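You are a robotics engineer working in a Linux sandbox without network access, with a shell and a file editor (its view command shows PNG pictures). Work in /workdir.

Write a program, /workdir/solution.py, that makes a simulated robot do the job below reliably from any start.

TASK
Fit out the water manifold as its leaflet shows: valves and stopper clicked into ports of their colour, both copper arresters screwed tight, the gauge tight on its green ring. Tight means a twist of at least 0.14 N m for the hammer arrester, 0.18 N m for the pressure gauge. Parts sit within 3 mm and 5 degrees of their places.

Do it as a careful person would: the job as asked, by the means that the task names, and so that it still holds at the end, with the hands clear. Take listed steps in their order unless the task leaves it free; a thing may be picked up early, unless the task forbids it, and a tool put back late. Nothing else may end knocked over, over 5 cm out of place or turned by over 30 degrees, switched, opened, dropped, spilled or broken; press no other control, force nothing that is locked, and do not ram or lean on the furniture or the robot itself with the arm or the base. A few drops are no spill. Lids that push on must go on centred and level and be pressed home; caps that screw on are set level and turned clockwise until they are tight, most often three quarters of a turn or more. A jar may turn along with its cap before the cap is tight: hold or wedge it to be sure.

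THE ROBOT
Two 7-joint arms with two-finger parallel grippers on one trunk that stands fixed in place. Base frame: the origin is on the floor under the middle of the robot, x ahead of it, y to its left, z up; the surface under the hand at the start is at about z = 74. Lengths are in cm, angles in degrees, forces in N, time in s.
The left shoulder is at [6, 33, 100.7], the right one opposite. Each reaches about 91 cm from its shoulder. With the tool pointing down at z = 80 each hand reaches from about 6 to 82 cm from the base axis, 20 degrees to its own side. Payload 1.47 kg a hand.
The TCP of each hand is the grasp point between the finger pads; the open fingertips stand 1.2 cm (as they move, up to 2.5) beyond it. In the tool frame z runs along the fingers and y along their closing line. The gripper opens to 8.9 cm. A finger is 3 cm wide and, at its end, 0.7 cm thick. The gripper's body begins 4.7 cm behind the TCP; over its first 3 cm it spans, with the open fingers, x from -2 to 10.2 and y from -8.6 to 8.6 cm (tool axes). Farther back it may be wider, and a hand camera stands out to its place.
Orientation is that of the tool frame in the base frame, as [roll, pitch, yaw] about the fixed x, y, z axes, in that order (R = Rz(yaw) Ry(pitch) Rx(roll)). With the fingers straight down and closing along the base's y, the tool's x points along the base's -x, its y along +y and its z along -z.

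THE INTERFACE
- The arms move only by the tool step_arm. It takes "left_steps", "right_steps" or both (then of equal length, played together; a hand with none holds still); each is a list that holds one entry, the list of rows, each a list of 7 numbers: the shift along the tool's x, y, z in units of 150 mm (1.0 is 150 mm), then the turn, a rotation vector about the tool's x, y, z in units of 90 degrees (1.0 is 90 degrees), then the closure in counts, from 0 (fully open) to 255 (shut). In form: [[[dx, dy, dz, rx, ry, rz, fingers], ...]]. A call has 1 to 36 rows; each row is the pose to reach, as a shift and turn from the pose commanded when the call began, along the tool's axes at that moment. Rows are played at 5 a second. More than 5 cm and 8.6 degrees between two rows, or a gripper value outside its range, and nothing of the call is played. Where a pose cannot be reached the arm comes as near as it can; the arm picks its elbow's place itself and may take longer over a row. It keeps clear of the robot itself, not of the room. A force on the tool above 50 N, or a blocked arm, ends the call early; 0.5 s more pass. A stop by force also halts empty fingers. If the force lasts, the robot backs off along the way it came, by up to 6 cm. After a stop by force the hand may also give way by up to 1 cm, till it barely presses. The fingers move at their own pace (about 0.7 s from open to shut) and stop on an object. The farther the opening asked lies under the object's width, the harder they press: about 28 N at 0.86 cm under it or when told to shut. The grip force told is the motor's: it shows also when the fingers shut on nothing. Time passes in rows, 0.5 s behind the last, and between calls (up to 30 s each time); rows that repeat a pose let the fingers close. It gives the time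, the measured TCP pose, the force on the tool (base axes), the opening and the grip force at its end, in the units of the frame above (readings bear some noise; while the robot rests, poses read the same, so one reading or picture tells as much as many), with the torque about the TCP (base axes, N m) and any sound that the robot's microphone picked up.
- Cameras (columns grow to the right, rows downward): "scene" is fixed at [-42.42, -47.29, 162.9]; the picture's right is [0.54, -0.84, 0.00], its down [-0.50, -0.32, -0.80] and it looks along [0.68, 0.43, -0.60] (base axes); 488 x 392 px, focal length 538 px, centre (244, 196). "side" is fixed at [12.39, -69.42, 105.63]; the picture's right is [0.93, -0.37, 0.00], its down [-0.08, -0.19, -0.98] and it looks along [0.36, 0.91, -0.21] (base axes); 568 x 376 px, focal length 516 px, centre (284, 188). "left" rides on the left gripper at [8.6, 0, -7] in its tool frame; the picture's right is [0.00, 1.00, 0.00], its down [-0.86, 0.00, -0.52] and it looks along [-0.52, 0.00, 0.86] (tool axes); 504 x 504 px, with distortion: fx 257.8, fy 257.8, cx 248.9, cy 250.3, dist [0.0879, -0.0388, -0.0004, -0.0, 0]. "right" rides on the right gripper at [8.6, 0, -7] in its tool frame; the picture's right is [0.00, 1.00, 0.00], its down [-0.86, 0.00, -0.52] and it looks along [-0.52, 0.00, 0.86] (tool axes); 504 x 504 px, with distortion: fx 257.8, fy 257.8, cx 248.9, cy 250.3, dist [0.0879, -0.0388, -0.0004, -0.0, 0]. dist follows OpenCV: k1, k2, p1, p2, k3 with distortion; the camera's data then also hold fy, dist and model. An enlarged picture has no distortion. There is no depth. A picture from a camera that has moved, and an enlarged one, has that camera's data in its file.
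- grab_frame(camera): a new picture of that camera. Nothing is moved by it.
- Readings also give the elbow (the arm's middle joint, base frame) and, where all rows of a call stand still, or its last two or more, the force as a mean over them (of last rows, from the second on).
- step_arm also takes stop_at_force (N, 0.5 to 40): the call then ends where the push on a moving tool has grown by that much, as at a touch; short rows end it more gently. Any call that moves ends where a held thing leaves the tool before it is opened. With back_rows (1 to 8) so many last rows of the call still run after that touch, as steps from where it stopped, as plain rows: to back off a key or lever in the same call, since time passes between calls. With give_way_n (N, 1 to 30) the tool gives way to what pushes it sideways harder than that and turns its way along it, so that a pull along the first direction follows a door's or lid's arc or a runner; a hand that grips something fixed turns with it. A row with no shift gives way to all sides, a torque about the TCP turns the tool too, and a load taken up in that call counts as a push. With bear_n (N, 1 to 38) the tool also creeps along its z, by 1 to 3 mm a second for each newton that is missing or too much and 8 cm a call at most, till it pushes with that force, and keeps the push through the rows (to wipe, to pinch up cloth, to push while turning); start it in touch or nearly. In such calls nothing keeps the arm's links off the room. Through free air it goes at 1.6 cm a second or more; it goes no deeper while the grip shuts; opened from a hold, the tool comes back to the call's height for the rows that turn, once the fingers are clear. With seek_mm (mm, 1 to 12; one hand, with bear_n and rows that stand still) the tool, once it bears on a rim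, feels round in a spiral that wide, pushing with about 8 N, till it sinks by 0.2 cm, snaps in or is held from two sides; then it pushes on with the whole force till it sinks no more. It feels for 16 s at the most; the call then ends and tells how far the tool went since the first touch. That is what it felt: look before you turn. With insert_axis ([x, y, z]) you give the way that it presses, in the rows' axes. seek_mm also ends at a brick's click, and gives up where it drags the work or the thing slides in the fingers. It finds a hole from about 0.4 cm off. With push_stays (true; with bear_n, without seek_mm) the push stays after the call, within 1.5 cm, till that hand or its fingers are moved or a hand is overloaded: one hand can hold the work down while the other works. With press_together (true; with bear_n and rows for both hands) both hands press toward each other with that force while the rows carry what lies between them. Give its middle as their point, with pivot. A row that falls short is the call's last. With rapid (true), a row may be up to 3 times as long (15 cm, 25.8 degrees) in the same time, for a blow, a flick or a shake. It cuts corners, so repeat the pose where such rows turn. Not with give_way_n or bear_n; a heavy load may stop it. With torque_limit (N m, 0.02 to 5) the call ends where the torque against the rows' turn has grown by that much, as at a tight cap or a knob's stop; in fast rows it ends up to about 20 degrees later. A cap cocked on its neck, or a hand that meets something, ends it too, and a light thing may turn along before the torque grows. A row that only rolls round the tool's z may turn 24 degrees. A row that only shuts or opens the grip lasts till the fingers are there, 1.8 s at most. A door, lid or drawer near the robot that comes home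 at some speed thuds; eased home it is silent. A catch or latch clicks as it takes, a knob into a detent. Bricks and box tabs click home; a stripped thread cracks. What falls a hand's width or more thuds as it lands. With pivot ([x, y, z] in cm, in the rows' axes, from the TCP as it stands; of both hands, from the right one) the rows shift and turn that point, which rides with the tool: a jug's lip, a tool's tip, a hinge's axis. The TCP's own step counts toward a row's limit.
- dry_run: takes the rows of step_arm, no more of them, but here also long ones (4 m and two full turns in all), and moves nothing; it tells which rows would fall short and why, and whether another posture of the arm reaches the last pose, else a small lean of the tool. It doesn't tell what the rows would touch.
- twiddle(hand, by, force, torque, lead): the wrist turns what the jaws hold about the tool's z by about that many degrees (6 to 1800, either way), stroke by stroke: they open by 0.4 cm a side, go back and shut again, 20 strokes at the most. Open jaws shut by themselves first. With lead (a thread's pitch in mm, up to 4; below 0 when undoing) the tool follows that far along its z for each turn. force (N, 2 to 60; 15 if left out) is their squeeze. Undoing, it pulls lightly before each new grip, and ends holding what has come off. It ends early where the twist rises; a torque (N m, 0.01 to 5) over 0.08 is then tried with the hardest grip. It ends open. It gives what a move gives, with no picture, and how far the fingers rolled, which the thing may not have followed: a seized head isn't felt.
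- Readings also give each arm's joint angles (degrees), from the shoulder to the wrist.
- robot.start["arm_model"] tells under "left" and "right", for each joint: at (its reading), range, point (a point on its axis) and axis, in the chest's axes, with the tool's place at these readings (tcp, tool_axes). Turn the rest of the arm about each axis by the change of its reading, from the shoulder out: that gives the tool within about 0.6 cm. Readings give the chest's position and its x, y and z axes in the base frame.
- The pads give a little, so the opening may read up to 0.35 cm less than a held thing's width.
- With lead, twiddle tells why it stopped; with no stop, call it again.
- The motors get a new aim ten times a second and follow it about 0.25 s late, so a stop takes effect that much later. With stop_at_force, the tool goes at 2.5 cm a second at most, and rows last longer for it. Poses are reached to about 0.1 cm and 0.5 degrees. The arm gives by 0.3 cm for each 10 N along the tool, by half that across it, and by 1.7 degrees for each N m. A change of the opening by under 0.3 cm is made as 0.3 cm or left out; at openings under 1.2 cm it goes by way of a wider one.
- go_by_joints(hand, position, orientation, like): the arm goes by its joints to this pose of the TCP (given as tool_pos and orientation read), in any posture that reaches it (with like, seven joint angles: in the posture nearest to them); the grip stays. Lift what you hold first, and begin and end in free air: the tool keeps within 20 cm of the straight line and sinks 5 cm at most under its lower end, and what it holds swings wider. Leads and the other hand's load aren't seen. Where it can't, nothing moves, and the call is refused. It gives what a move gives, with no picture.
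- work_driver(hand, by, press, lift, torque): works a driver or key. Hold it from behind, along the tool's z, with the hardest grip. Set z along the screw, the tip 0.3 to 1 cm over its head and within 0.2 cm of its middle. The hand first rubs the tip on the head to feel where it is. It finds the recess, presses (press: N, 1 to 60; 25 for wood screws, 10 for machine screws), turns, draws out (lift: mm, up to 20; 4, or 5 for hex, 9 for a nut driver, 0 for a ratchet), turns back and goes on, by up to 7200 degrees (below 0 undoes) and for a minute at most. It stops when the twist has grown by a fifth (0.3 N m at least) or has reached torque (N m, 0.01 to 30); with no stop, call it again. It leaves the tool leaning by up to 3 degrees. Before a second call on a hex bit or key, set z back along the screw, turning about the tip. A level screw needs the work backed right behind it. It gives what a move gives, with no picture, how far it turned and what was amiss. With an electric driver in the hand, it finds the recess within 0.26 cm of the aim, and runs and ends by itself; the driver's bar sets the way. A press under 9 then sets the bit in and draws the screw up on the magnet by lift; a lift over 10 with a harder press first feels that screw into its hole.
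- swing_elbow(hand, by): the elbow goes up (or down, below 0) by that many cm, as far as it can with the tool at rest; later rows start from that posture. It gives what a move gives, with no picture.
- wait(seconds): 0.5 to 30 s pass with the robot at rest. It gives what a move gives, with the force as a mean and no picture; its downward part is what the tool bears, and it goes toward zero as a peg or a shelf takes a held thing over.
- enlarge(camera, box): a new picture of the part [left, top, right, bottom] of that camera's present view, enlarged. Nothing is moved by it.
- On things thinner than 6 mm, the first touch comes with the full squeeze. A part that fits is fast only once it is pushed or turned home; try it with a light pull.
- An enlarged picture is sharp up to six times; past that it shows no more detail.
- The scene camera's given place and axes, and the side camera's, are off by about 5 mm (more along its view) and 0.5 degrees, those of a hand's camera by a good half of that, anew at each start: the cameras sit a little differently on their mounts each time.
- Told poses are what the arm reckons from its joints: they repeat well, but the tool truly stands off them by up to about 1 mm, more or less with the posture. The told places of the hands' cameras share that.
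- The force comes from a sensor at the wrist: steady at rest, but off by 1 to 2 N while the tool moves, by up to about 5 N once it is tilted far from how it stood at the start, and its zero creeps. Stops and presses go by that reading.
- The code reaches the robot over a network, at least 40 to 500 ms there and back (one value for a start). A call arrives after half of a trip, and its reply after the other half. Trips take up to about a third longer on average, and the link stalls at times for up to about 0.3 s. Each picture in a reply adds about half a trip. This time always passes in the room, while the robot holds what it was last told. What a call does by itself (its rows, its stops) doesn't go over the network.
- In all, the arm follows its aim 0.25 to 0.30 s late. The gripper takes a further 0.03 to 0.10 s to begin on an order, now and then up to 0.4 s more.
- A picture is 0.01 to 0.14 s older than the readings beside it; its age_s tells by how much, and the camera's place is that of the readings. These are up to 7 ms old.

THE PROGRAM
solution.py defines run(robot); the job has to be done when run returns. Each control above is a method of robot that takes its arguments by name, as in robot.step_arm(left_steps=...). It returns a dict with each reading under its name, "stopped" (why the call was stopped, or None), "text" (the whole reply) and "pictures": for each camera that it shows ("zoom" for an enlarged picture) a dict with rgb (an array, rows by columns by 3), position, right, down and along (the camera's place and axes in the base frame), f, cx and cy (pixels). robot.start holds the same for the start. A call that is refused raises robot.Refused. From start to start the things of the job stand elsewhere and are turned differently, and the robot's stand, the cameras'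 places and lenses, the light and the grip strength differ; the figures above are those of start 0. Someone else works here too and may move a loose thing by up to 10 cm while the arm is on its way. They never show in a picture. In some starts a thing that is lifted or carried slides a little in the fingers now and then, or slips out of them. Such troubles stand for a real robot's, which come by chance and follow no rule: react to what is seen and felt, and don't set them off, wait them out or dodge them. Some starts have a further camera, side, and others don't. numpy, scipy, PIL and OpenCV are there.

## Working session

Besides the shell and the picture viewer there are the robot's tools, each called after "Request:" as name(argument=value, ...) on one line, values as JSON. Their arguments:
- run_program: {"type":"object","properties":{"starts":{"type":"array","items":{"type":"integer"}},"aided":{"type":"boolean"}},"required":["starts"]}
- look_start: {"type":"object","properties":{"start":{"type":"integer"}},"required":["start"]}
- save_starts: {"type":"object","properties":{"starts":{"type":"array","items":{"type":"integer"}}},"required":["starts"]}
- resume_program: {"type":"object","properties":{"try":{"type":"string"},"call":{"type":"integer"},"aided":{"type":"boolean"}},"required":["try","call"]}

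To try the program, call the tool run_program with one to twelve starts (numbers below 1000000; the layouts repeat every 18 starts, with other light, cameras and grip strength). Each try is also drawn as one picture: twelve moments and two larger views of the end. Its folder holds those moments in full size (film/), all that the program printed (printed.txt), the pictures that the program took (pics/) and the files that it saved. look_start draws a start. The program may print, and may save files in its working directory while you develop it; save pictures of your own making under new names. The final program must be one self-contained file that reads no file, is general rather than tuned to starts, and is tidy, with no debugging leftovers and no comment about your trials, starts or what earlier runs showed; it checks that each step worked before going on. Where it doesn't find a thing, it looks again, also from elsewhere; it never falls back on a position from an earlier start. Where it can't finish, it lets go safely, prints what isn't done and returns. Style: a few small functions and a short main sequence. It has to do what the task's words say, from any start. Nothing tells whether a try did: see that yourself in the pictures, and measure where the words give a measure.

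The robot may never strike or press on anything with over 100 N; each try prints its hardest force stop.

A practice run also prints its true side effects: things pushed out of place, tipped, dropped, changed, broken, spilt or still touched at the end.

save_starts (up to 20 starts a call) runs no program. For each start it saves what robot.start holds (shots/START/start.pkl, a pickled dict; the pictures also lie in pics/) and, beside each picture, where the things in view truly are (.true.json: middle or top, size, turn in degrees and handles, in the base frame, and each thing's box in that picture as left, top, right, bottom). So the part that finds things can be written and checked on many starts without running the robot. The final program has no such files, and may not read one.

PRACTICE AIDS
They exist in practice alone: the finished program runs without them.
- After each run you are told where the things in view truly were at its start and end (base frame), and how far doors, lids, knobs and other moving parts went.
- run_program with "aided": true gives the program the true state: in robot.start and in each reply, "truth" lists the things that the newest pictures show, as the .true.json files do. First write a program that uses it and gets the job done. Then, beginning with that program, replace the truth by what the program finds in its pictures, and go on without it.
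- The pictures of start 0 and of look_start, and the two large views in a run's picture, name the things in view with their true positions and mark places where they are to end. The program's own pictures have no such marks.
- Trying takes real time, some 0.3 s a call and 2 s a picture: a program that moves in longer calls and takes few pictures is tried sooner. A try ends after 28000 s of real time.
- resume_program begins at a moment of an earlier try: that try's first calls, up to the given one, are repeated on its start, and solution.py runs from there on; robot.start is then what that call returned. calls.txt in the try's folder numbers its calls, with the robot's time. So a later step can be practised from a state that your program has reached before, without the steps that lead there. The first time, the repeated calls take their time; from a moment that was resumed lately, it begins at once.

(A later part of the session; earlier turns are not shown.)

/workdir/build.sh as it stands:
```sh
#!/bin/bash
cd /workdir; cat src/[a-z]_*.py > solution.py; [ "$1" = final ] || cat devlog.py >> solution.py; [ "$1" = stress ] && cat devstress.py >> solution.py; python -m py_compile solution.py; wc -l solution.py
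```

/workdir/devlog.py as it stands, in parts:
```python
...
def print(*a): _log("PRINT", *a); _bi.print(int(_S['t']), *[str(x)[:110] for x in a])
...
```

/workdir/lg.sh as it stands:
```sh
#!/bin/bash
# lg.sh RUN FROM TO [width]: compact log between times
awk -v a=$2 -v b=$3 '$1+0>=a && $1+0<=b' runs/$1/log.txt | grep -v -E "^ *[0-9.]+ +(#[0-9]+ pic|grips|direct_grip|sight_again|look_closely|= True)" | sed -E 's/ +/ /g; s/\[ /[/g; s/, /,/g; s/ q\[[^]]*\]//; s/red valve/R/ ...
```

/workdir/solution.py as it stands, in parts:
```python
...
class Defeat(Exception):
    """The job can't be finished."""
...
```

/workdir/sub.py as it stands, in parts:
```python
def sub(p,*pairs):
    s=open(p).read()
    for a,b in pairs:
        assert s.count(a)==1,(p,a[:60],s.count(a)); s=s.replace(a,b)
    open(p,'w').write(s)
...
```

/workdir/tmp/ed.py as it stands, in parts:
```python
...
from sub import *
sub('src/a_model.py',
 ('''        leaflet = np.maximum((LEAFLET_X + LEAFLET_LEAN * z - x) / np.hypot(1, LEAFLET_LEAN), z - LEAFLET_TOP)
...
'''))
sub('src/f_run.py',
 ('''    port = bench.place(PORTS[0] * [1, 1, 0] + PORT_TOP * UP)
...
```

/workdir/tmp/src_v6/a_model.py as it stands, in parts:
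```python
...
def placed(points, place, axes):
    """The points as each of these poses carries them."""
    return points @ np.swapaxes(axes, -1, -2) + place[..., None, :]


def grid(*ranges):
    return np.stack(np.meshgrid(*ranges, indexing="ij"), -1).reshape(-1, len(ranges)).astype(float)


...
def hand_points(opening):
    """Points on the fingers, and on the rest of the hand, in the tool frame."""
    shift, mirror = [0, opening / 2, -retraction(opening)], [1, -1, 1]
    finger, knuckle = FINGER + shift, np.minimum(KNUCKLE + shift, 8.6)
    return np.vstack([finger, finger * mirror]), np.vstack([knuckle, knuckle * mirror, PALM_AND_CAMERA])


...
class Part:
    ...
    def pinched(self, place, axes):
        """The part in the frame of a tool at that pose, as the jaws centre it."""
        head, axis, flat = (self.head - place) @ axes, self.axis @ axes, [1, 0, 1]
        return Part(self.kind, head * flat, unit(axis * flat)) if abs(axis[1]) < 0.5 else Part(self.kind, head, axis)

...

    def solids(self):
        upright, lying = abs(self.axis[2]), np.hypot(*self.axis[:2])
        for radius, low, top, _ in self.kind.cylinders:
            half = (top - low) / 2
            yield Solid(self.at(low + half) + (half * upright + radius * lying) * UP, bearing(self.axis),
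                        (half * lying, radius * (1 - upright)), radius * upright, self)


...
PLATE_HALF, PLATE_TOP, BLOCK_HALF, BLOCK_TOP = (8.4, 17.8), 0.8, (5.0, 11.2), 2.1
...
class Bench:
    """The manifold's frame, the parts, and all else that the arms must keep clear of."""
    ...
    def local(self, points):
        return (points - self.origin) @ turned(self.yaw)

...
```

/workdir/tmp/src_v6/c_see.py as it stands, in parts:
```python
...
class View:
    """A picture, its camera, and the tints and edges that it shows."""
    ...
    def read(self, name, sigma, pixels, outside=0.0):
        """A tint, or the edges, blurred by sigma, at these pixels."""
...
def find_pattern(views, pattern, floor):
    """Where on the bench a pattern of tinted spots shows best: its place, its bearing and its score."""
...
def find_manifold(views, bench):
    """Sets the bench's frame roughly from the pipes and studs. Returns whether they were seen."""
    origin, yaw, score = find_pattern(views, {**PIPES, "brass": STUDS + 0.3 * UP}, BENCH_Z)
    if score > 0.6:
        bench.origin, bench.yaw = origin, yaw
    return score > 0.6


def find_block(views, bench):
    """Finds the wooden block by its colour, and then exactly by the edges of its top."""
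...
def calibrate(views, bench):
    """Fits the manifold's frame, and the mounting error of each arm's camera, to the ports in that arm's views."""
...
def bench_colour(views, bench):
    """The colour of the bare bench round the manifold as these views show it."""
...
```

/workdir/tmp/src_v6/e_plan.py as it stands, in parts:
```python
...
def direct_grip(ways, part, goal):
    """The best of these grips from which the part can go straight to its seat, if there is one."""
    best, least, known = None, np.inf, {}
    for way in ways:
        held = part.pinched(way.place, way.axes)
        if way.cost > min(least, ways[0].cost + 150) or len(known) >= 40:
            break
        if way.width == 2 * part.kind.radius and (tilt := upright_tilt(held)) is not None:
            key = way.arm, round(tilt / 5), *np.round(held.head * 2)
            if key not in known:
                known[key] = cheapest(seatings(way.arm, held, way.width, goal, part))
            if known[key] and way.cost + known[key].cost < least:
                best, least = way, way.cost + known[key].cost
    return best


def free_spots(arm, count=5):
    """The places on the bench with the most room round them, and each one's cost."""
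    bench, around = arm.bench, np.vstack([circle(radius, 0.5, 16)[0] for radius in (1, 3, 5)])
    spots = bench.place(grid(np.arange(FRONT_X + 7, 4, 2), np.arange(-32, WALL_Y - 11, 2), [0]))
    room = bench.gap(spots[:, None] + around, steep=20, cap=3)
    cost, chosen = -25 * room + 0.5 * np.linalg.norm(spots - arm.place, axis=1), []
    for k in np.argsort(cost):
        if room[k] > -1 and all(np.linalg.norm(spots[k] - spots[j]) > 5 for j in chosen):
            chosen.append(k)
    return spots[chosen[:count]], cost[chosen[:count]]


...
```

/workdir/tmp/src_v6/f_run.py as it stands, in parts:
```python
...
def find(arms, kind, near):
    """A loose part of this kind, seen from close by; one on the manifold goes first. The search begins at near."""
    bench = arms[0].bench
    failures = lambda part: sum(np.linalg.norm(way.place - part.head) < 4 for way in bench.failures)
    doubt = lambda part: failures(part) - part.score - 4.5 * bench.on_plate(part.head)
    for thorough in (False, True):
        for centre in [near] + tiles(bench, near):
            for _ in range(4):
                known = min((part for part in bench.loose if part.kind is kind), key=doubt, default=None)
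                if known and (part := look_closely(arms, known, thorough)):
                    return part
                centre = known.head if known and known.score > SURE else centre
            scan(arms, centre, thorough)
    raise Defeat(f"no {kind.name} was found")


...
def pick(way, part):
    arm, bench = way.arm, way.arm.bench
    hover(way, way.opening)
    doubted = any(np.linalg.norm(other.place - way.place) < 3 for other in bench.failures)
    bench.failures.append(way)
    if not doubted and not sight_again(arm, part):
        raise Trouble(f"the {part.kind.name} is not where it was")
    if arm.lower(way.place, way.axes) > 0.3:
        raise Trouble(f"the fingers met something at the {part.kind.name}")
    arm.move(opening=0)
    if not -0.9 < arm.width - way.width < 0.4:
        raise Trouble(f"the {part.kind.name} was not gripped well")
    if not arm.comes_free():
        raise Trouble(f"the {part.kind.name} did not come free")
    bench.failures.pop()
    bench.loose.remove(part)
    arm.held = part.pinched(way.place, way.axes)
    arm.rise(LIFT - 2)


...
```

View /workdir/tmp/m.png

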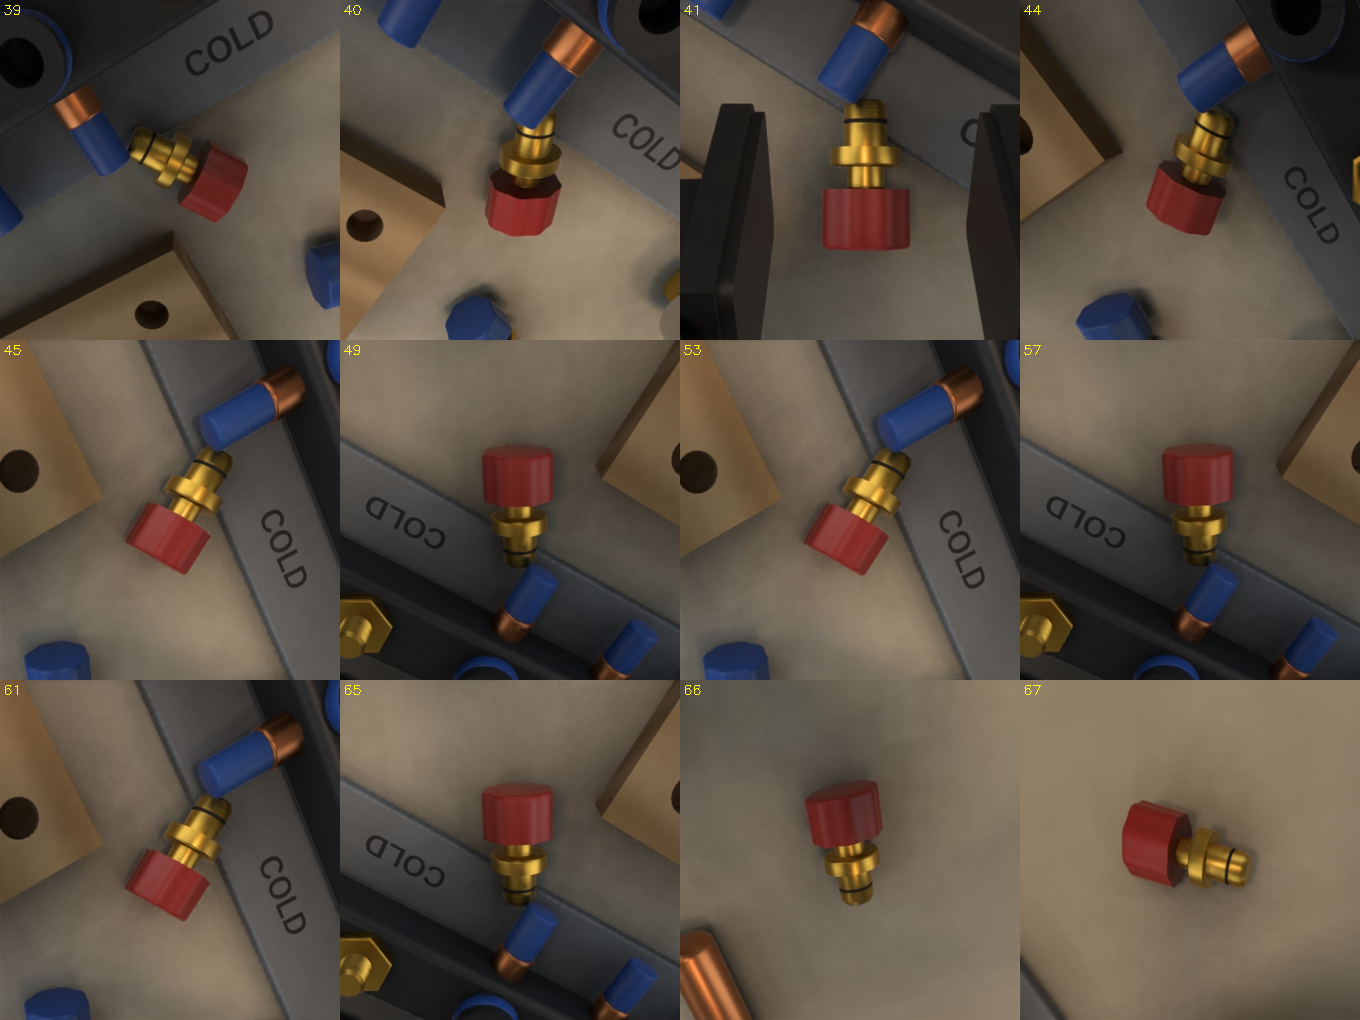

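```bash
cd /workdir && cp solution.py tmp/final_v6.py && ./build.sh && cat >> solution.py <<'E'

_fit0 = fit
def fit(arms, kind, seat):
    if len(arms[0].bench.fitted) >= 3: raise Defeat("enough")
    _fit0(arms, kind, seat)
E
```

```text
1510 solution.py
```

Request:
run_program(starts=[54013], aided=true)

```text
start 54013: the program ran to its end; ended at 328 s after 179 calls; force stops 0; side effects: none; picture: runs/034_start54013/film.png
truly, at the start (base frame, cm): sealing ring middle [24.2, -3.6, 74.4], turned 177.0 degrees; valve cartridge middle [34.4, 47.0, 75.4], turned -2.0 degrees; valve cartridge middle [50.3, 36.1, 75.3], turned 19.0 degrees; valve cartridge middle [27.9, 5.4, 75.3], turned -109.0 degrees; blanking stopper middle [36.7, 37.4, 75.2], turned 120.0 degrees; valve cartridge middle [36.1, 10.3, 75.5], turned 122.0 degrees; valve cartridge middle [48.2, 44.7, 75.4], turned -134.0 degrees; valve cartridge middle [25.5, 40.3, 75.4], turned -126.0 degrees; valve cartridge middle [18.8, 11.7, 75.4], turned -123.0 degrees; hammer arrester middle [34.1, -10.9, 75.3], turned 142.0 degrees; hammer arrester middle [23.4, -9.9, 75.3], turned 41.0 degrees; pressure gauge middle [35.2, -1.8, 76.2], turned -14.0 degrees; leaflet middle [70.8, 25.2, 87.3], turned -78.0 degrees; valve block middle [28.3, 23.5, 75.0], turned -90.0 degrees; key tin middle [50.0, -29.0, 74.8], turned -87.0 degrees; green mailer left inner wall middle [35.0, -29.1, 74.1], turned to 0.0 degrees (shut 90.0, open 0.0)
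truly, at the end (base frame, cm): sealing ring middle [24.2, -3.6, 74.4], turned 177.0 degrees; valve cartridge middle [34.4, 47.0, 75.4], turned -2.0 degrees; valve cartridge middle [49.4, 28.0, 80.4], turned 105.0 degrees; valve cartridge middle [27.9, 5.4, 75.3], turned -109.0 degrees; blanking stopper middle [36.7, 37.4, 75.2], turned 120.0 degrees; valve cartridge middle [49.4, 12.4, 80.4], turned 145.0 degrees; valve cartridge middle [48.2, 44.7, 75.4], turned -134.0 degrees; valve cartridge middle [25.5, 40.3, 75.4], turned -126.0 degrees; valve cartridge middle [49.4, 22.8, 80.4], turned -107.0 degrees; hammer arrester middle [34.1, -10.9, 75.3], turned 142.0 degrees; hammer arrester middle [23.4, -9.9, 75.3], turned 41.0 degrees; pressure gauge middle [35.2, -1.8, 76.2], turned -14.0 degrees; green mailer left front ear middle [26.0, -36.9, 74.1], turned to -0.0 degrees (shut 90.0, open 0.0); valve block middle [28.3, 23.5, 75.0], turned -90.0 degrees; green mailer left wall top middle [35.0, -32.5, 74.1], turned to 0.0 degrees (shut 90.0, open 0.0); green mailer left outer wall middle [35.0, -36.0, 74.1], turned to -0.0 degrees (shut 90.0, open 0.0)
truly, parts that move: green mailer left inner wall turns from 90 (shut) to 0 (open) degrees: 0 at the start, 0 to 0 on the way, 0 at the end; green mailer left front ear turns from 90 (shut) to 0 (open) degrees: -0 at the start, -0 to -0 on the way, -0 at the end; green mailer left wall top turns from 90 (shut) to 0 (open) degrees: 0 at the start, 0 to 0 on the way, 0 at the end; green mailer left outer wall turns from 90 (shut) to 0 (open) degrees: -0 at the start, -0 to -0 on the way, -0 at the end
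325 Stopped: enough. Not fitted: stopper, blue valve, blue valve, blue valve, blue valve, ring, arrester, arrester, gauge
327 END fitted 3 pics 43 cpu 30 real 569 MB 318
```

```bash
cd /workdir && grep -E "block|origin" runs/034_start54013/log.txt; ./lg.sh 034_start54013 262 296 190 | grep -v prior; cat s5.py
```

```text
  50.8  = origin [45.96 14.71 73.96] 0.073242359586027 [array([-0.25,  0.08, -0.16,  0.11, -0.22, -0.08]), array([ 0.14, -0.05,  0.32, -0.03,  0.04, -0.3 ])]
 114.4    block [-17.72   8.88   2.1 ]
 262.3 #144 step l [-10.98 -3.69 17.19] [-179.9,0.1,-30.1] w8.88 F[0.0,0.2,0.2] T-0.01 
 264.7 #146 go_b l [-12.67 0.98 17.68] [-179.9,15.1,30.1] w8.88 dq1 
 264.7 = <R [-11.12 -5.14 1.46] [-0.85 -0.52 -0.02] 0.68 err[-0.02 0.01 -0.06] tilt91/91> (1.6s)
 264.7 = [68]<left c45 [-11.18 -5.18 2.61] yaw-148 tilt0 w2.8/3.2> (0.4s)
 264.7 = <left c70 [-11.69 -5.49 3.19] yaw32 tilt45 w2.8/3.6> (0.3s)
 264.7 pick <left c70 [-11.69 -5.49 3.19] yaw32 tilt45 w2.8/3.6> <R [-11.12 -5.14 1.46] [-0.85 -0.52 -0.02] 0.68 err[-0.02 0.01 -0.06] tilt91/91>
 268.8 #148 step l [-12.68 0.97 17.66] [-179.9,15.1,29.9] w3.56 F[0.1,0.2,0.2] T0.0 
 271.6 #149 go_b l [-11.69 -5.49 13.71] [-179.6,-44.9,31.2] w3.56 dq2 
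 271.6 fit <R [-11.05 -5.1 1.29] [-0.85 -0.53 -0.04] 0.78 err[0.04 0.06 -0.19] tilt92/91>
 277.3 #151 step l [-11.71 -5.52 3.18] [-179.6,-44.9,31.3] w3.56 F[-0.2,0.1,0.0] T-0.02 saf6 
 278.5 #152 step l [-11.68 -5.48 3.18] [-179.6,-44.9,31.3] w2.83 F[-0.2,0.2,0.1] T-0.02 
 280.2 #153 step l [-11.72 -5.39 5.15] [-179.6,-44.9,31.3] w2.83 F[0.5,0.4,-0.8] T-0.01 saf12 
 281.9 #154 step l [-11.76 -5.47 13.64] [-179.6,-44.9,31.2] w2.83 F[0.1,0.6,-0.5] T-0.06 
 281.9 insert left <R [3.4 -2.25 7.78] [0. 0. 1.] 1.00 err[-0.03 -10.34 -0.11] tilt0/1>
 284.0 #155 go_b l [-8.62 -4.53 16.27] [-160.2,-13.2,35.4] w2.83 dq2 
 286.2 #156 go_b l [4.25 -0.78 19.45] [179.7,45.9,59.6] w2.83 dq0 
 286.2 sight_held left
 289.0 #157 go_b r [4.24 -19.8 39.38] [179.8,-60.0,60.3] w8.88 dq1 
 289.0 fit <R [3.41 -2.3 18.7 ] [-0.03 -0.05 1. ] 0.59 err[0.03 -0.02 -0.08] tilt3/1>
 292.9 #160 go_b r [-20.01 -47.74 44.05] [-179.8,-0.1,0.1] w8.88 dq0 
"""redo the surveys of real runs"""
from rl import *
out=[]
for name in sys.argv[1:]:
    r=Run(name); b=r.b; (l,pics,_),=r.calls(r'^ *[0-9.]+ +survey'); ref=[]
    for l in r.lines:
        if ' stock <' in l:
            k=[k for k,_ in LEAFLET if k.name in l][0]; v=nums(l.split('<')[1]); p=Part(k,b.place(v[:3]),unit(v[3:6]),v[6])
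            if np.linalg.norm(v[7:10])<1: ref.append(p)
    t0=time.process_time(); C=tiles(b,b.place(np.array([-15,0,0]))); used=0
    for k in range(0,len(pics)-1,2):
        if not b.missing(): break
        vs=[r.view(n) for n in pics[k:k+2]]; used+=1
        c=min(C,key=lambda c:sum(np.linalg.norm(v.pixels(c)-252) for v in vs)); take_stock(vs,b,c,10.5)
    good=[p for p in b.loose if any(p.kind is q.kind and np.linalg.norm(p.head-q.head)<1 for q in ref)]
    print(name[4:],f'{used}/{len(pics)//2} tiles {time.process_time()-t0:.0f}s ref{len(ref)} found{len(good)}',' '.join(f'{p.kind.name[0]}{p.score:.2f}' for p in good if p.kind.tint=='pale' or p.score<.6),'| extra',' '.join(f'{p.kind.name[:2]}{p.score:.2f}{b.local(p.head).round().astype(int).tolist()}'.replace(' ','') for p in b.loose if p not in good))
```

```bash
cd /workdir && cat > blk.py <<'E'
"""blk.py RUNDIR...: redo calibration and find_block from a run's saved pictures"""
import sys, glob, json, re, importlib.util, numpy as np, cv2
src=''.join(open(f).read() for f in sorted(glob.glob('src/[a-z]_*.py'))); exec(src)
def load(run):
    F=sorted(glob.glob(f'runs/{run}/pics/*_zoom.png'),key=lambda f:int(re.findall(r'(\d+)_zoom',f)[0])); P=[]
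    for f in F[:45]:
        j=json.load(open(f[:-4]+'.json')); j['rgb']=cv2.imread(f)[:,:,::-1].copy(); P.append(j)
    return P
if __name__=='__main__':
    P=load(sys.argv[1]); print({k:v for k,v in P[3].items() if k!='rgb'})
    print([ (k+1,round(p['f'])) for k,p in enumerate(P)])
E
python blk.py 033_start54013; python blk.py 034_start54013 | tail -1
```

```text
{'position': [55.37, 20.29, 109.85], 'right': [0.8658, -0.5005, -0.001], 'down': [-0.429, -0.7431, 0.5136], 'along': [-0.2577, -0.4443, -0.8581], 'f': 567.8, 'cx': 342.3, 'cy': 401.9, 'age_s': 0.045}
[(1, 266), (2, 266), (3, 549), (4, 568), (5, 548), (6, 568), (7, 536), (8, 567), (9, 548), (10, 524), (11, 567), (12, 548), (13, 536), (14, 536), (15, 567), (16, 548), (17, 563), (18, 548), (19, 536), (20, 536), (21, 524), (22, 536), (23, 536), (24, 536), (25, 536), (26, 520), (27, 549), (28, 549), (29, 844), (30, 777), (31, 1053), (32, 1550), (33, 659), (34, 811), (35, 839), (36, 1070), (37, 1552), (38, 672), (39, 850), (40, 811), (41, 1053), (42, 873), (43, 834), (44, 794), (45, 813)]
[(1, 266), (2, 266), (3, 549), (4, 568), (5, 548), (6, 568), (7, 536), (8, 567), (9, 548), (10, 520), (11, 567), (12, 548), (13, 536), (14, 536), (15, 568), (16, 544), (17, 568), (18, 548), (19, 536), (20, 540), (21, 520), (22, 536), (23, 536), (24, 536), (25, 536), (26, 524), (27, 549), (28, 545), (29, 834), (30, 777), (31, 1053), (32, 1553), (33, 666), (34, 794), (35, 810), (36, 1053), (37, 1552), (38, 672), (39, 850), (40, 811), (41, 1070), (42, 1553), (43, 672)]
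```

```bash
cd /workdir && cat > blk.py <<'E'
"""blk.py RUNDIR...: redo calibration and find_block from a run's saved pictures"""
import sys, glob, json, re, numpy as np, cv2
np.set_printoptions(precision=2,suppress=True)
src=''.join(open(f).read() for f in sorted(glob.glob('src/[a-z]_*.py'))); exec(src)
class A: pass
def load(run):
    F=sorted(glob.glob(f'runs/{run}/pics/*_zoom.png'),key=lambda f:int(re.findall(r'(\d+)_zoom',f)[0])); P=[]
    for f in F[:50]:
        j=json.load(open(f[:-4]+'.json')); j['rgb']=cv2.imread(f)[:,:,::-1].copy(); j['n']=int(re.findall(r'(\d+)_zoom',f)[0]); P.append(j)
    return P
def setup(run):
    P=load(run); k0=next(k for k,p in enumerate(P) if p['f']>400); b=Bench(); a1,a2=A(),A()
    V={a1:[View(p) for p in P[k0:k0+4]],a2:[View(p) for p in P[k0+4:k0+8]]}
    find_manifold(V[a1]+V[a2],b); calibrate(V,b)
    for a in V: a.col=bench_colour(V[a],b)
    S=[]
    for p in P[k0+8:]:
        if p['f']>640: break
        S.append(p)
    return b,a1,a2,S
if __name__=='__main__':
  for run in sys.argv[1:]:
    b,a1,a2,S=setup(run); out=[]
    for a in (a2,):
        vs=[View(p,a.col,a.eye_error) for p in S]; b.block=[]
        x,y=BLOCK_HALF; spots = grid((0.7 - x, x - 0.7), np.linspace(0.7 - y, y - 0.7, 5), [BLOCK_TOP])
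        pl,yaw,sc=find_pattern(vs,{"wood":spots},b.origin[2]); find_block(vs,b)
        out+=[b.local(pl),yaw,round(float(sc),2),b.block and (b.local(b.block[0].top),round(float(b.block[0].yaw),1))]
    print(run,len(S),b.origin,*out)
E
python blk.py 033_start54013 034_start54013 033_start81015 032_start123 032_start108
```

```text
033_start54013 18 [45.98 14.69 74.  ] [-17.46   8.85   0.  ] -178 0.99 (array([-17.72,   8.91,   2.1 ]), 180.0)
034_start54013 18 [45.97 14.71 74.  ] [-17.45   8.81   0.  ] -178 0.99 (array([-17.72,   8.88,   2.1 ]), -180.0)
033_start81015 20 [60.99  9.7  74.  ] [-18.01   9.27   0.  ] -178 0.97 (array([-17.77,   8.87,   2.1 ]), -179.9)
032_start123 18 [60.98  9.7  74.  ] [-17.48   9.3    0.  ] -2 0.98 (array([-17.76,   8.81,   2.1 ]), 0.1)
032_start108 24 [50.99  9.65 74.  ] [-17.47   8.88   0.  ] -2 0.98 (array([-17.69,   8.85,   2.12]), -0.1)
```

```bash
cd /workdir && sed -n 140,172p runs/033_start54013/calls.txt | awk '{printf "%s:%s:%s ", $1,$2,substr($4,1,2)}'; cat > solution.py <<'E'
def run(robot):
    s = robot.start
    print(s["text"][:700])
    print([(t["name"], t["centre"]) for t in s.get("truth", []) if "cartridge" in t["name"]])
    robot.grab_frame(camera="left")
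    robot.grab_frame(camera="side")
E
```

```text
140:274.0:en 141:276.1:go 142:276.4:en 143:280.7:st 144:283.4:go 145:283.7:en 146:289.2:st 147:291.1:st 148:292.8:go 149:294.3:st 150:294.6:en 151:296.6:go 152:296.9:en 153:299.2:go 154:299.6:en 155:301.4:go 156:301.7:en 157:305.8:st 158:310.4:go 159:315.6:st 160:317.6:st 161:320.6:go 162:322.1:st 163:322.4:en 164:324.9:go 165:325.3:en 166:327.1:go 167:327.4:en 168:329.0:go 169:329.3:en 170:333.8:st 171:339.7:go 172:345.0:st 
```

Request:
resume_program(try="033_start54013", call=146)

```text
start 54013: the program ran to its end; ended at 294 s after 2 calls; force stops 0; side effects: mf rack is still touched; picture: runs/035_start54013/film.png
truly, at the start (base frame, cm): sealing ring middle [24.2, -3.6, 74.4], turned 177.0 degrees; valve cartridge middle [34.4, 47.0, 75.4], turned -2.0 degrees; valve cartridge middle [50.3, 36.1, 75.3], turned 19.0 degrees; valve cartridge middle [27.9, 5.4, 75.3], turned -109.0 degrees; blanking stopper middle [36.7, 37.4, 75.2], turned 120.0 degrees; valve cartridge middle [36.1, 10.3, 75.5], turned 122.0 degrees; valve cartridge middle [48.2, 44.7, 75.4], turned -134.0 degrees; valve cartridge middle [25.5, 40.3, 75.4], turned -126.0 degrees; valve cartridge middle [18.8, 11.7, 75.4], turned -123.0 degrees; hammer arrester middle [34.1, -10.9, 75.3], turned 142.0 degrees; hammer arrester middle [23.4, -9.9, 75.3], turned 41.0 degrees; pressure gauge middle [35.2, -1.8, 76.2], turned -14.0 degrees; leaflet middle [70.8, 25.2, 87.3], turned -78.0 degrees; valve block middle [28.3, 23.5, 75.0], turned -90.0 degrees; key tin middle [50.0, -29.0, 74.8], turned -87.0 degrees; green mailer left inner wall middle [35.0, -29.1, 74.1], turned to 0.0 degrees (shut 90.0, open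 0.0)
truly, at the end (base frame, cm): sealing ring middle [24.2, -3.6, 74.4], turned 177.0 degrees; valve cartridge middle [34.4, 47.0, 75.4], turned -2.0 degrees; valve cartridge middle [49.4, 28.0, 80.4], turned -90.0 degrees; valve cartridge middle [27.9, 5.4, 75.3], turned -109.0 degrees; blanking stopper middle [36.7, 37.4, 75.2], turned 120.0 degrees; valve cartridge middle [36.1, 10.3, 75.5], turned 122.0 degrees; valve cartridge middle [48.2, 44.7, 75.4], turned -134.0 degrees; valve cartridge middle [25.5, 40.3, 75.4], turned -126.0 degrees; valve cartridge middle [38.6, -16.1, 75.3], turned -113.0 degrees; hammer arrester middle [34.1, -10.9, 75.3], turned 142.0 degrees; hammer arrester middle [23.4, -9.9, 75.3], turned 41.0 degrees; pressure gauge middle [35.2, -1.8, 76.2], turned -14.0 degrees; valve block middle [28.3, 23.5, 75.0], turned -90.0 degrees; green mailer left inner wall middle [35.0, -29.1, 74.1], turned to 0.0 degrees (shut 90.0, open 0.0); leaflet middle [70.8, 25.2, 87.3], turned -78.0 degrees; key tin middle [50.0, -29.0, 74.8], turned -87.0 degrees
truly, parts that move: green mailer left inner wall turns from 90 (shut) to 0 (open) degrees: 0 at the start, 0 to 0 on the way, 0 at the end; green mailer left front ear turns from 90 (shut) to 0 (open) degrees: -0 at the start, -0 to -0 on the way, -0 at the end; green mailer left wall top turns from 90 (shut) to 0 (open) degrees: 0 at the start, 0 to 0 on the way, 0 at the end; green mailer left outer wall turns from 90 (shut) to 0 (open) degrees: -0 at the start, -0 to -0 on the way, -0 at the end
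time: 293.2
left_tool_pos: [34.25, 9.18, 77.2]
left_orientation: [-179.8, -45.0, 31.8]
left_force: [0.4, -0.2, 0.3]
left_ft_torque: [0.0, 0.02, -0.02]
left_width: 3.56
left_finger_force: 0.1
left_joint angles: [63.1, 12.5, -2.5, 145.5, -66.9, 49.5, 150.3]
left_elbow: [11.41, 22.9, 128.2]
right_tool_pos: [25.99, -33.03, 117.99]
right_orientation: [-180.0, -0.2, -0.1]
right_force: [0.5, 0.0, -0.1]
right_ft_torque: [-0.01, 0.09, 0.01]
right_width: 8.88
right_finger_force: 0.1
right_joint angles: [0.1, -46.9, 0.0, 118.6, 0.0, 108.0, 0.2]
right_elbow: [-11.8, -32.99, 124.61]
left joints allow a turn about the tool's z of: [320.0, -20.0]
chest position: [0.01, -0.01, 100.69]
chest axes: [[1.0, 0.0
[]
```

```bash
cd /workdir && cp tmp/final_v6.py solution.py; cat > blk2.py <<'E'
from blk import *
b=Bench(); b.origin=np.array([46,14.7,74.]); 
top=np.array([28.3,23.5,76.1])
place=np.array([34.25,9.18,77.2]); axes=Rotation.from_euler('xyz',[-179.8,-45,31.8],degrees=True).as_matrix()
for nm,pts in zip(('fingers','body'),hand_points(3.56)):
    P=placed(pts,place,axes); o=np.abs((P-top)[:,:2])-BLOCK_HALF; side=np.hypot(*np.maximum(o,0).T)+np.minimum(o.max(1),0); g=np.maximum(side,P[:,2]-top[2])
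    for k in np.argsort(g)[:4]: print(nm,pts[k],P[k],round(g[k],2))
for z in (76.1,75.5,75,74.5): print('corner in tool frame',(np.array([33.3,12.3,z])-place)@axes)
E
python blk2.py; ls runs/035_start54013/pics; python - <<'E'
from PIL import Image
import glob
F=sorted(glob.glob('runs/035_start54013/pics/*.png'))
a=Image.open([f for f in F if 'left' in f][-1]).convert('RGB'); b=Image.open([f for f in F if 'side' in f][-1]).convert('RGB')
m=Image.new('RGB',(a.width+b.width,max(a.height,b.height))); m.paste(a,(0,0)); m.paste(b,(a.width,0)); m.save('tmp/m.png')
E
```

```text
fingers [ 0.   -3.13  1.35] [33.4  12.34 76.25] 0.15
fingers [-0.8  -3.13  1.35] [32.92 12.05 75.69] 0.25
fingers [-0.8  -3.13  0.61] [32.48 11.77 76.21] 0.53
fingers [ 0.   -3.13  0.61] [32.96 12.07 76.77] 0.67
body [-1.8  -3.38 -2.3 ] [30.   10.51 77.56] 1.79
body [-1.8  -5.08 -4.  ] [28.08 11.32 78.77] 2.67
body [ 0.   -3.38 -2.3 ] [31.08 11.18 78.83] 2.73
body [-2.4 -5.2 -4.7] [27.24 10.93 78.84] 2.74
corner in tool frame [-0.19 -3.15  1.38]
corner in tool frame [-0.61 -3.15  1.8 ]
corner in tool frame [-0.96 -3.14  2.16]
corner in tool frame [-1.32 -3.14  2.51]
181_left.json
181_left.png
182_side.json
182_side.png
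```

View /workdir/tmp/m.png

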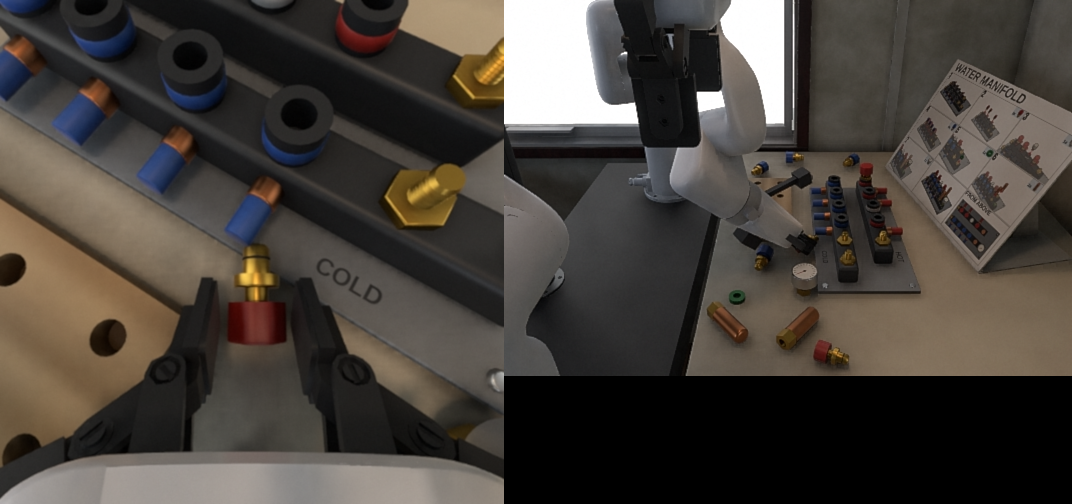

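```bash
cd /workdir && python - <<'E'
from sub import sub
sub('src/a_model.py',('''    def solids(self):
        tops = self.place(''','''    def failures_near(self, points, reach=4):
        """How many ways have failed within reach of each of these points."""
        return sum(np.linalg.norm(points - way.place, axis=-1) < reach for way in self.failures)

    def solids(self):
        tops = self.place('''))
sub('src/e_plan.py',('''    """The best of these grips from which the part can go straight to its seat, if there is one."""''',
'''    """The best of these grips that leads straight to the seat, unless it is much worse than the first one."""'''),
('''        held = part.pinched(way.place, way.axes)
        if way.cost > min(least, ways[0].cost + 150) or len(known) >= 40:''',
'''        held, allowance = part.pinched(way.place, way.axes), 150 - 60 * way.arm.bench.failures_near(part.head)
        if way.cost > min(least, ways[0].cost + allowance) or len(known) >= 40:'''),
('''    cost, chosen = -25 * room + 0.5 * np.linalg.norm(spots - arm.place, axis=1), []
''','''    cost, chosen = 60 * bench.failures_near(spots, 7) - 25 * room + np.linalg.norm(spots - arm.place, axis=1) / 2, []
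'''))
sub('src/f_run.py',('''    failures = lambda part: sum(np.linalg.norm(way.place - part.head) < 4 for way in bench.failures)
    doubt = lambda part: failures(part) - part.score''','''    doubt = lambda part: bench.failures_near(part.head) - part.score'''),
('''    doubted = any(np.linalg.norm(other.place - way.place) < 3 for other in bench.failures)
''','''    doubted = bench.failures_near(way.place, 3)
'''),
('did not come free")','did not come up with the hand")'))
E
awk 'length>120' src/*.py; ./build.sh; cat t15.py | head -70; for n in 13 15 16; do (timeout 500 python t15.py $n 2>&1 | tail -3) & done; wait
```

```text
1513 solution.py
"""whole control flow on a kinematic stand-in with vision patched out"""
import sys,os,pickle,numpy as np,copy
from scipy.spatial.transform import Rotation as Rot
import re,glob
n=int(sys.argv[1]); nums=lambda s:np.array([float(x) for x in re.findall(r'-?\d+\.?\d*(?:e-?\d+)?',s)])
for f in sorted(glob.glob('runs/02[1-7]_start*/log.txt'))[::-1]:
    L=open(f).read().split('\n'); st=[l for l in L if ' stock <' in l]
    if int(re.search(r'start(\d+)',f)[1])%18!=n: continue
    o=nums([l for l in L if '= origin' in l][0].split('origin')[1]); origin,yaw=o[:3],0.
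    loose=[(re.search(r'<([a-z ]+) \[',l)[1],origin+v[:3],v[3:6]/np.linalg.norm(v[3:6]),v[6]) for l in st for v in [nums(l.split('<')[1])] if v[6]>.58]
    if len(loose)==12: break
else: sys.exit(f'{n} no world')
loose=[(k,h,a,.8) for k,h,a,_ in loose]; block=[(origin+[-17.7,8.85,2.1],0,(5,11.2),0)]; start=pickle.load(open(f'shots/{n}/start.pkl','rb'))
src=open(os.environ.get('SOL','solution.py')).read(); os.makedirs(f'tmp/f{n}{os.environ.get("TAG","")}',exist_ok=True); os.chdir(f'tmp/f{n}{os.environ.get("TAG","")}'); G={}; exec(src,G); Part=G['Part']
K={k.name:k for k,_ in G['LEAFLET']}; world=[Part(K[k],h,a,s) for k,h,a,s in loose if s>.6]
class Fake:
    class Refused(Exception): pass
    def __init__(s): s.start=start; s.r=dict(start); s.ch={h:G['Chain'](start,h) for h in ('left','right')}; s.held=None; s.turn=0
    def pose(s,h): return np.array(s.r[h+'_tool_pos']),Rot.from_euler('xyz',s.r[h+'_orientation'],degrees=True).as_matrix()
    def put(s,h,p,R,q):
        if s.held and h==s.hh:
            p0,R0=s.pose(h); s.held.head=p+R@R0.T@(s.held.head-p0); s.held.axis=R@R0.T@s.held.axis
        s.r=dict(s.r,stopped=None,heard=None); s.r[h+'_tool_pos']=list(p); s.r[h+'_orientation']=Rot.from_matrix(R).as_euler('xyz',degrees=True).round(2).tolist(); s.r[h+'_joint angles']=list(q); return s.r
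    def go_by_joints(s,hand,position,orientation,like):
        s.r['time']+=1.2+np.abs(np.array(like)-s.r[hand+'_joint angles']).max()/52
        return s.put(hand,np.array(position),Rot.from_euler('xyz',orientation,degrees=True).as_matrix(),like)
    def step_arm(s,**k):
        h='left' if 'left_steps' in k else 'right'; rows=np.array(k[h+'_steps'][0]); row=rows[-1]; p,R=s.pose(h); s.r['time']+=.5+.2*len(rows)
        d=np.diff(np.vstack([np.zeros(7),rows]),axis=0); roll=np.abs(d[:,:5]).max()<1e-2
        assert len(rows)<=36 and np.linalg.norm(d[:,:3],axis=1).max()*15<5 and np.linalg.norm(d[:,3:6],axis=1).max()*90<(24 if roll else 8.6),rows
        p=p+R@row[:3]*15; R=R@Rot.from_rotvec(row[3:6]*90,degrees=True).as_matrix(); w=8.88*(1-row[6]/255)
        if k.get('stop_at_force')==4 and s.held and p[2]>79 and abs(s.held.axis[2])>.9: s.held.score=0; s.turn=0
        if k.get('stop_at_force')==3: p=p+[0,0,1.2]
        q,ok=s.ch[h].inverse(p[None],R[None],np.array([s.r[h+'_joint angles']],float),30)
        if not ok[0]: G['print']('UNREACHED',q[0].round())
        r=s.put(h,p,R,q[0])
        if w<.1 and r[h+'_width']>.1 and not s.held:
            c=[x for x in world if min(np.linalg.norm(x.at(t)-p) for t in (x.kind.hold,x.kind.length/2,x.kind.length))<2.8]
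            s.held=min(c,key=lambda x:np.linalg.norm(x.head-p)) if c else None; s.hh=h
        if w>.1 and s.held and h==s.hh: s.held=None
        r[h+'_width']=round(w if not s.held or h!=s.hh else s.held.kind.length if abs(s.held.axis@R[:,1])>.7 else 2*s.held.kind.radius,2)
        r[h+'_force']=[0,0,r[h+'_force'][2]+40] if abs(row[2]-.01)<.002 else [0,0,0]
        if 'torque_limit' in k:
            s.turn+=1
            if s.turn>3: r['stopped']='torque'
        r[h+'_ft_torque']=[0,0,.3*(abs(np.linalg.norm(row[3:6])*90-1)<.01)]
        return r
    def enlarge(s,camera,box): return dict(pictures=dict(zoom=start['pictures'][camera]))
def fm(v,b): b.origin=origin.copy() if b.origin is None else b.origin; b.yaw=yaw; return True
def ts(v,b,c,r,th=False):
    near=lambda p,r:np.hypot(*(p.head-c)[:2])<r
    b.loose=[p for p in b.loose if not near(p,r)]+[copy.copy(p) for p in world if p.score and near(p,r)]
def fb(v,b): b.block=[G['Solid'](*x) for x in block]
G.update(View=lambda *a:None,find_manifold=fm,calibrate=lambda *a:None,bench_colour=lambda *a:None,take_stock=ts,find_block=fb,sight_again=lambda *a:True,sight_held=lambda a:a.other.look_across(a.held.moved(a.place,a.axes).head,5),seated=lambda a,g,p:p<.5)
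G['run'](Fake())
704 END fitted 12 pics 82 cpu 36 real 49 MB 201
333 UNREACHED [-31.  23.  35. 134.  64. -10. 106.]
722 END fitted 12 pics 75 cpu 46 real 64 MB 201
378 blue valve, attempt 1: there is no way to take the blue valve the right way round
648 END fitted 12 pics 79 cpu 55 real 72 MB 200
```

```bash
cd /workdir && cat tmp/final_v6.py devlog.py > tmp/dev_v6.py; for n in 13 15 16; do (SOL=tmp/dev_v6.py TAG=old timeout 500 python t15.py $n 2>&1 | tail -3 | sed "s/^/$n old: /") & done; wait; for t in f16 f16old; do echo == $t; awk '$1+0>=285 && $1+0<=440' tmp/$t/log.txt | grep -E "fit |pick|lay_down|grips|direct|^ *[0-9.]+ += [<\[]|PRINT" | grep -v -E "^ *[0-9.]+ +(grips|direct_grip)" | sed -E 's/ +/ /g; s/ q\[[^]]*\]//; s/blue valve/B/g' | cut -c1-110 | head -34; done
```

```text
13 old: 704 END fitted 12 pics 82 cpu 36 real 50 MB 201
16 old: 333 UNREACHED [-31.  23.  35. 134.  64. -10. 106.]
16 old: 722 END fitted 12 pics 75 cpu 44 real 61 MB 201
15 old: 378 blue valve, attempt 1: there is no way to take the blue valve the right way round
15 old: 648 END fitted 12 pics 79 cpu 55 real 72 MB 200
== f16
 302.0 fit B [-3.4 8.15 4. ]
 306.2 = <B [-11.3 11.13 1.42] [-0.91 0.42 0. ] 0.80> (0.1s)
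 306.2 = [6]<left c154 [-12. 11.19 3.82] yaw-5 tilt45 w3.4/3.8> (4.9s)
 306.2 pick <left c154 [-12. 11.19 3.82] yaw-5 tilt45 w3.4/3.8> <B [-11.3 11.13 1.42] [-0.91 0.42 0. ] 0.80>
 314.5 lay_down left
 325.7 = <B [-13. 28. 1.45] [-1. 0.09 0. ] 0.80> (0.1s)
 325.7 = [38]<left c9 [-11.6 27.45 3.04] yaw-95 tilt-15 w4.7/6.1> (0.4s)
 325.7 = <left c81 [-13.21 28.02 3.28] yaw175 tilt-30 w2.8/4.2> (0.1s)
 325.7 pick <left c81 [-13.21 28.02 3.28] yaw175 tilt-30 w2.8/4.2> <B [-13. 28. 1.45] [-1. 0.09 0. ] 0.80>
 333.4 PRINT UNREACHED [-31. 23. 35. 134. 64. -10. 106.]
 351.5 fit B [-3.4 2.95 4. ]
 355.8 = <B [-5.61 19.63 1.59] [ 0.5 0.85 -0.18] 0.80> (0.1s)
 355.8 = [26]<left c38 [-7.36 19.02 3.8 ] yaw-30 tilt0 w4.7/6.1> (0.9s)
 355.8 pick <left c38 [-7.36 19.02 3.8 ] yaw-30 tilt0 w4.7/6.1> <B [-5.61 19.63 1.59] [ 0.5 0.85 -0.18] 0.80>
 363.8 lay_down left
 376.1 = <B [-7. 26. 1.59] [-0.95 -0.25 -0.18] 0.80> (0.1s)
 376.1 = [34]<left c0 [-7.07 25.98 2.72] yaw15 tilt0 w2.8/4.2> (0.5s)
 376.1 = <left c41 [-7.8 25.79 3.25] yaw15 tilt50 w2.8/4.2> (0.2s)
 376.1 pick <left c41 [-7.8 25.79 3.25] yaw15 tilt50 w2.8/4.2> <B [-7. 26. 1.59] [-0.95 -0.25 -0.18] 0.80>
 410.5 fit B [-3.4 -2.25 4. ]
 414.9 = <B [-9.95 6.14 1.44] [0.25 0.97 0.06] 0.80> (0.1s)
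 414.9 = [0] (5.2s)
 416.5 = <B [-9.95 6.14 1.44] [0.25 0.97 0.06] 0.80> (0.1s)
 416.5 = [14]<left c148 [-9.86 6.27 3.94] yaw56 tilt25 w3.4/3.8> (5.1s)
 416.5 pick <left c148 [-9.86 6.27 3.94] yaw56 tilt25 w3.4/3.8> <B [-9.95 6.14 1.44] [0.25 0.97 0.06] 0.80>
 425.0 lay_down left
 438.6 = <B [-13. 28. 1.45] [ 0.98 -0.17 -0. ] 0.80> (0.1s)
 438.6 = [39]<left c9 [-14.49 27.83 3.04] yaw80 tilt15 w4.7/6.1> (0.4s)
 438.6 = <left c27 [-12.49 27.91 3.23] yaw-10 tilt-40 w2.8/4.2> (0.1s)
 438.6 pick <left c27 [-12.49 27.91 3.23] yaw-10 tilt-40 w2.8/4.2> <B [-13. 28. 1.45] [ 0.98 -0.17 -0. ] 0.80>
== f16old
 302.0 fit B [-3.4 8.15 4. ]
 306.2 = <B [-11.3 11.13 1.42] [-0.91 0.42 0. ] 0.80> (0.1s)
 306.2 = [6]<left c154 [-12. 11.19 3.82] yaw-5 tilt45 w3.4/3.8> (4.9s)
 306.2 pick <left c154 [-12. 11.19 3.82] yaw-5 tilt45 w3.4/3.8> <B [-11.3 11.13 1.42] [-0.91 0.42 0. ] 0.80>
 314.5 lay_down left
 325.7 = <B [-13. 28. 1.45] [-1. 0.09 0. ] 0.80> (0.1s)
 325.7 = [38]<left c9 [-11.6 27.45 3.04] yaw-95 tilt-15 w4.7/6.1> (0.5s)
 325.7 = <left c81 [-13.21 28.02 3.28] yaw175 tilt-30 w2.8/4.2> (0.1s)
 325.7 pick <left c81 [-13.21 28.02 3.28] yaw175 tilt-30 w2.8/4.2> <B [-13. 28. 1.45] [-1. 0.09 0. ] 0.80>
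 333.4 PRINT UNREACHED [-31. 23. 35. 134. 64. -10. 106.]
 351.5 fit B [-3.4 2.95 4. ]
 355.8 = <B [-5.61 19.63 1.59] [ 0.5 0.85 -0.18] 0.80> (0.1s)
 355.8 = [26]<left c38 [-7.36 19.02 3.8 ] yaw-30 tilt0 w4.7/6.1> (0.8s)
 355.8 pick <left c38 [-7.36 19.02 3.8 ] yaw-30 tilt0 w4.7/6.1> <B [-5.61 19.63 1.59] [ 0.5 0.85 -0.18] 0.80>
 363.8 lay_down left
 376.1 = <B [-7. 26. 1.59] [-0.95 -0.25 -0.18] 0.80> (0.1s)
 376.1 = [34]<left c0 [-7.07 25.98 2.72] yaw15 tilt0 w2.8/4.2> (0.4s)
 376.1 = <left c41 [-7.8 25.79 3.25] yaw15 tilt50 w2.8/4.2> (0.2s)
 376.1 pick <left c41 [-7.8 25.79 3.25] yaw15 tilt50 w2.8/4.2> <B [-7. 26. 1.59] [-0.95 -0.25 -0.18] 0.80>
 410.5 fit B [-3.4 -2.25 4. ]
 414.9 = <B [-9.95 6.14 1.44] [0.25 0.97 0.06] 0.80> (0.1s)
 414.9 = [0] (5.3s)
 416.5 = <B [-9.95 6.14 1.44] [0.25 0.97 0.06] 0.80> (0.1s)
 416.5 = [14]<left c148 [-9.86 6.27 3.94] yaw56 tilt25 w3.4/3.8> (5.0s)
 416.5 pick <left c148 [-9.86 6.27 3.94] yaw56 tilt25 w3.4/3.8> <B [-9.95 6.14 1.44] [0.25 0.97 0.06] 0.80>
 425.0 lay_down left
 438.6 = <B [-13. 28. 1.45] [ 0.98 -0.17 -0. ] 0.80> (0.1s)
 438.6 = [39]<left c9 [-14.49 27.83 3.04] yaw80 tilt15 w4.7/6.1> (0.4s)
 438.6 = <left c27 [-12.49 27.91 3.23] yaw-10 tilt-40 w2.8/4.2> (0.1s)
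 438.6 pick <left c27 [-12.49 27.91 3.23] yaw-10 tilt-40 w2.8/4.2> <B [-13. 28. 1.45] [ 0.98 -0.17 -0. ] 0.80>
```

```bash
cd /workdir && awk '$1+0>=325 && $1+0<=440' tmp/f15/log.txt | grep -E "fit |pick|lay_down|^ *[0-9.]+ += [<\[]|PRINT" | sed -E 's/ +/ /g; s/ q\[[^]]*\]//; s/blue valve/B/g' | cut -c1-110 | head -40; sed -n '/enlarge/p' runs/033_start81015/calls.txt | awk '{printf "%s ", $2}' | cut -d' ' -f56-100
```

```text
 352.1 fit B [-3.4 -2.25 4. ]
 356.3 = <B [-10.84 7.34 1.4 ] [ 0.32 0.95 -0. ] 0.80> (0.1s)
 356.3 = [0] (4.5s)
 357.9 = <B [-10.84 7.34 1.4 ] [ 0.32 0.95 -0. ] 0.80> (0.1s)
 357.9 = [0] (4.5s)
 359.5 = <B [-10.84 7.34 1.4 ] [ 0.32 0.95 -0. ] 0.80> (0.1s)
 359.5 = [0] (4.2s)
 361.0 = <B [-10.84 7.34 1.4 ] [ 0.32 0.95 -0. ] 0.80> (0.1s)
 361.0 = [0] (4.4s)
 362.6 = <B [-10.84 7.34 1.4 ] [ 0.32 0.95 -0. ] 0.80> (0.1s)
 362.6 = [6]<left c150 [-11.97 6.2 3.8 ] yaw-19 tilt45 w4.7/5.1> (4.5s)
 362.6 pick <left c150 [-11.97 6.2 3.8 ] yaw-19 tilt45 w4.7/5.1> <B [-10.84 7.34 1.4 ] [ 0.32 0.95 -0. ] 0.80>
 371.4 lay_down left
 378.1 PRINT B, attempt 1: there is no way to take the B the right way round
 386.6 = <B [-21. -28. 1.45] [ 0.87 0.5 -0. ] 0.80> (0.4s)
 386.6 = [81]<right c-0 [-22.25 -28.72 2.6 ] yaw120 tilt0 w4.7/6.1> (0.4s)
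 386.6 = <right c27 [-20.55 -27.74 3.23] yaw30 tilt-40 w2.8/4.2> (0.4s)
 386.6 pick <right c27 [-20.55 -27.74 3.23] yaw30 tilt-40 w2.8/4.2> <B [-21. -28. 1.45] [ 0.87 0.5 -0. ] 0.80>
 418.8 fit ring [ -3.4 -13.35 4.6 ]
 426.9 = <ring [-16.85 33.64 0.46] [ 0.01 -0.01 1. ] 0.80> (0.1s)
 426.9 = [26]<left c97 [-16.87 33.58 2.97] yaw-105 tilt-30 w2.7/4.1> (0.8s)
 426.9 = <left c97 [-16.87 33.58 2.97] yaw-105 tilt-30 w2.7/4.1> (0.1s)
 426.9 pick <left c97 [-16.87 33.58 2.97] yaw-105 tilt-30 w2.7/4.1> <ring [-16.85 33.64 0.46] [ 0.01 -0.01 1. 
427.0 468.6 470.1 475.2 500.8 502.4 508.3 524.6 524.8 563.5 565.4 573.0 574.8 583.4 602.4 602.7 639.7 641.6 647.1 648.7 654.2 655.6 661.0 662.5 668.0 669.4 687.8 689.7 691.5 693.3 713.0 715.1 716.9 718.7 755.8 757.9 762.6 782.2 782.4 823.5 826.2 833.8 848.7 849.0 881.8
```

```bash
cd /workdir && cp -r src tmp/src_v7 && ./build.sh final && cp solution.py tmp/final_v7.py && python -m pyflakes solution.py 2>/dev/null; diff tmp/final_v6.py solution.py | grep -c '^[<>]'; python -c "print([n%18 for n in (180013,180015,180016,198001,216005,234006,252009,270011,288012,306014)])"
```

```text
1434 solution.py
19
[13, 15, 16, 1, 5, 6, 9, 11, 12, 14]
```

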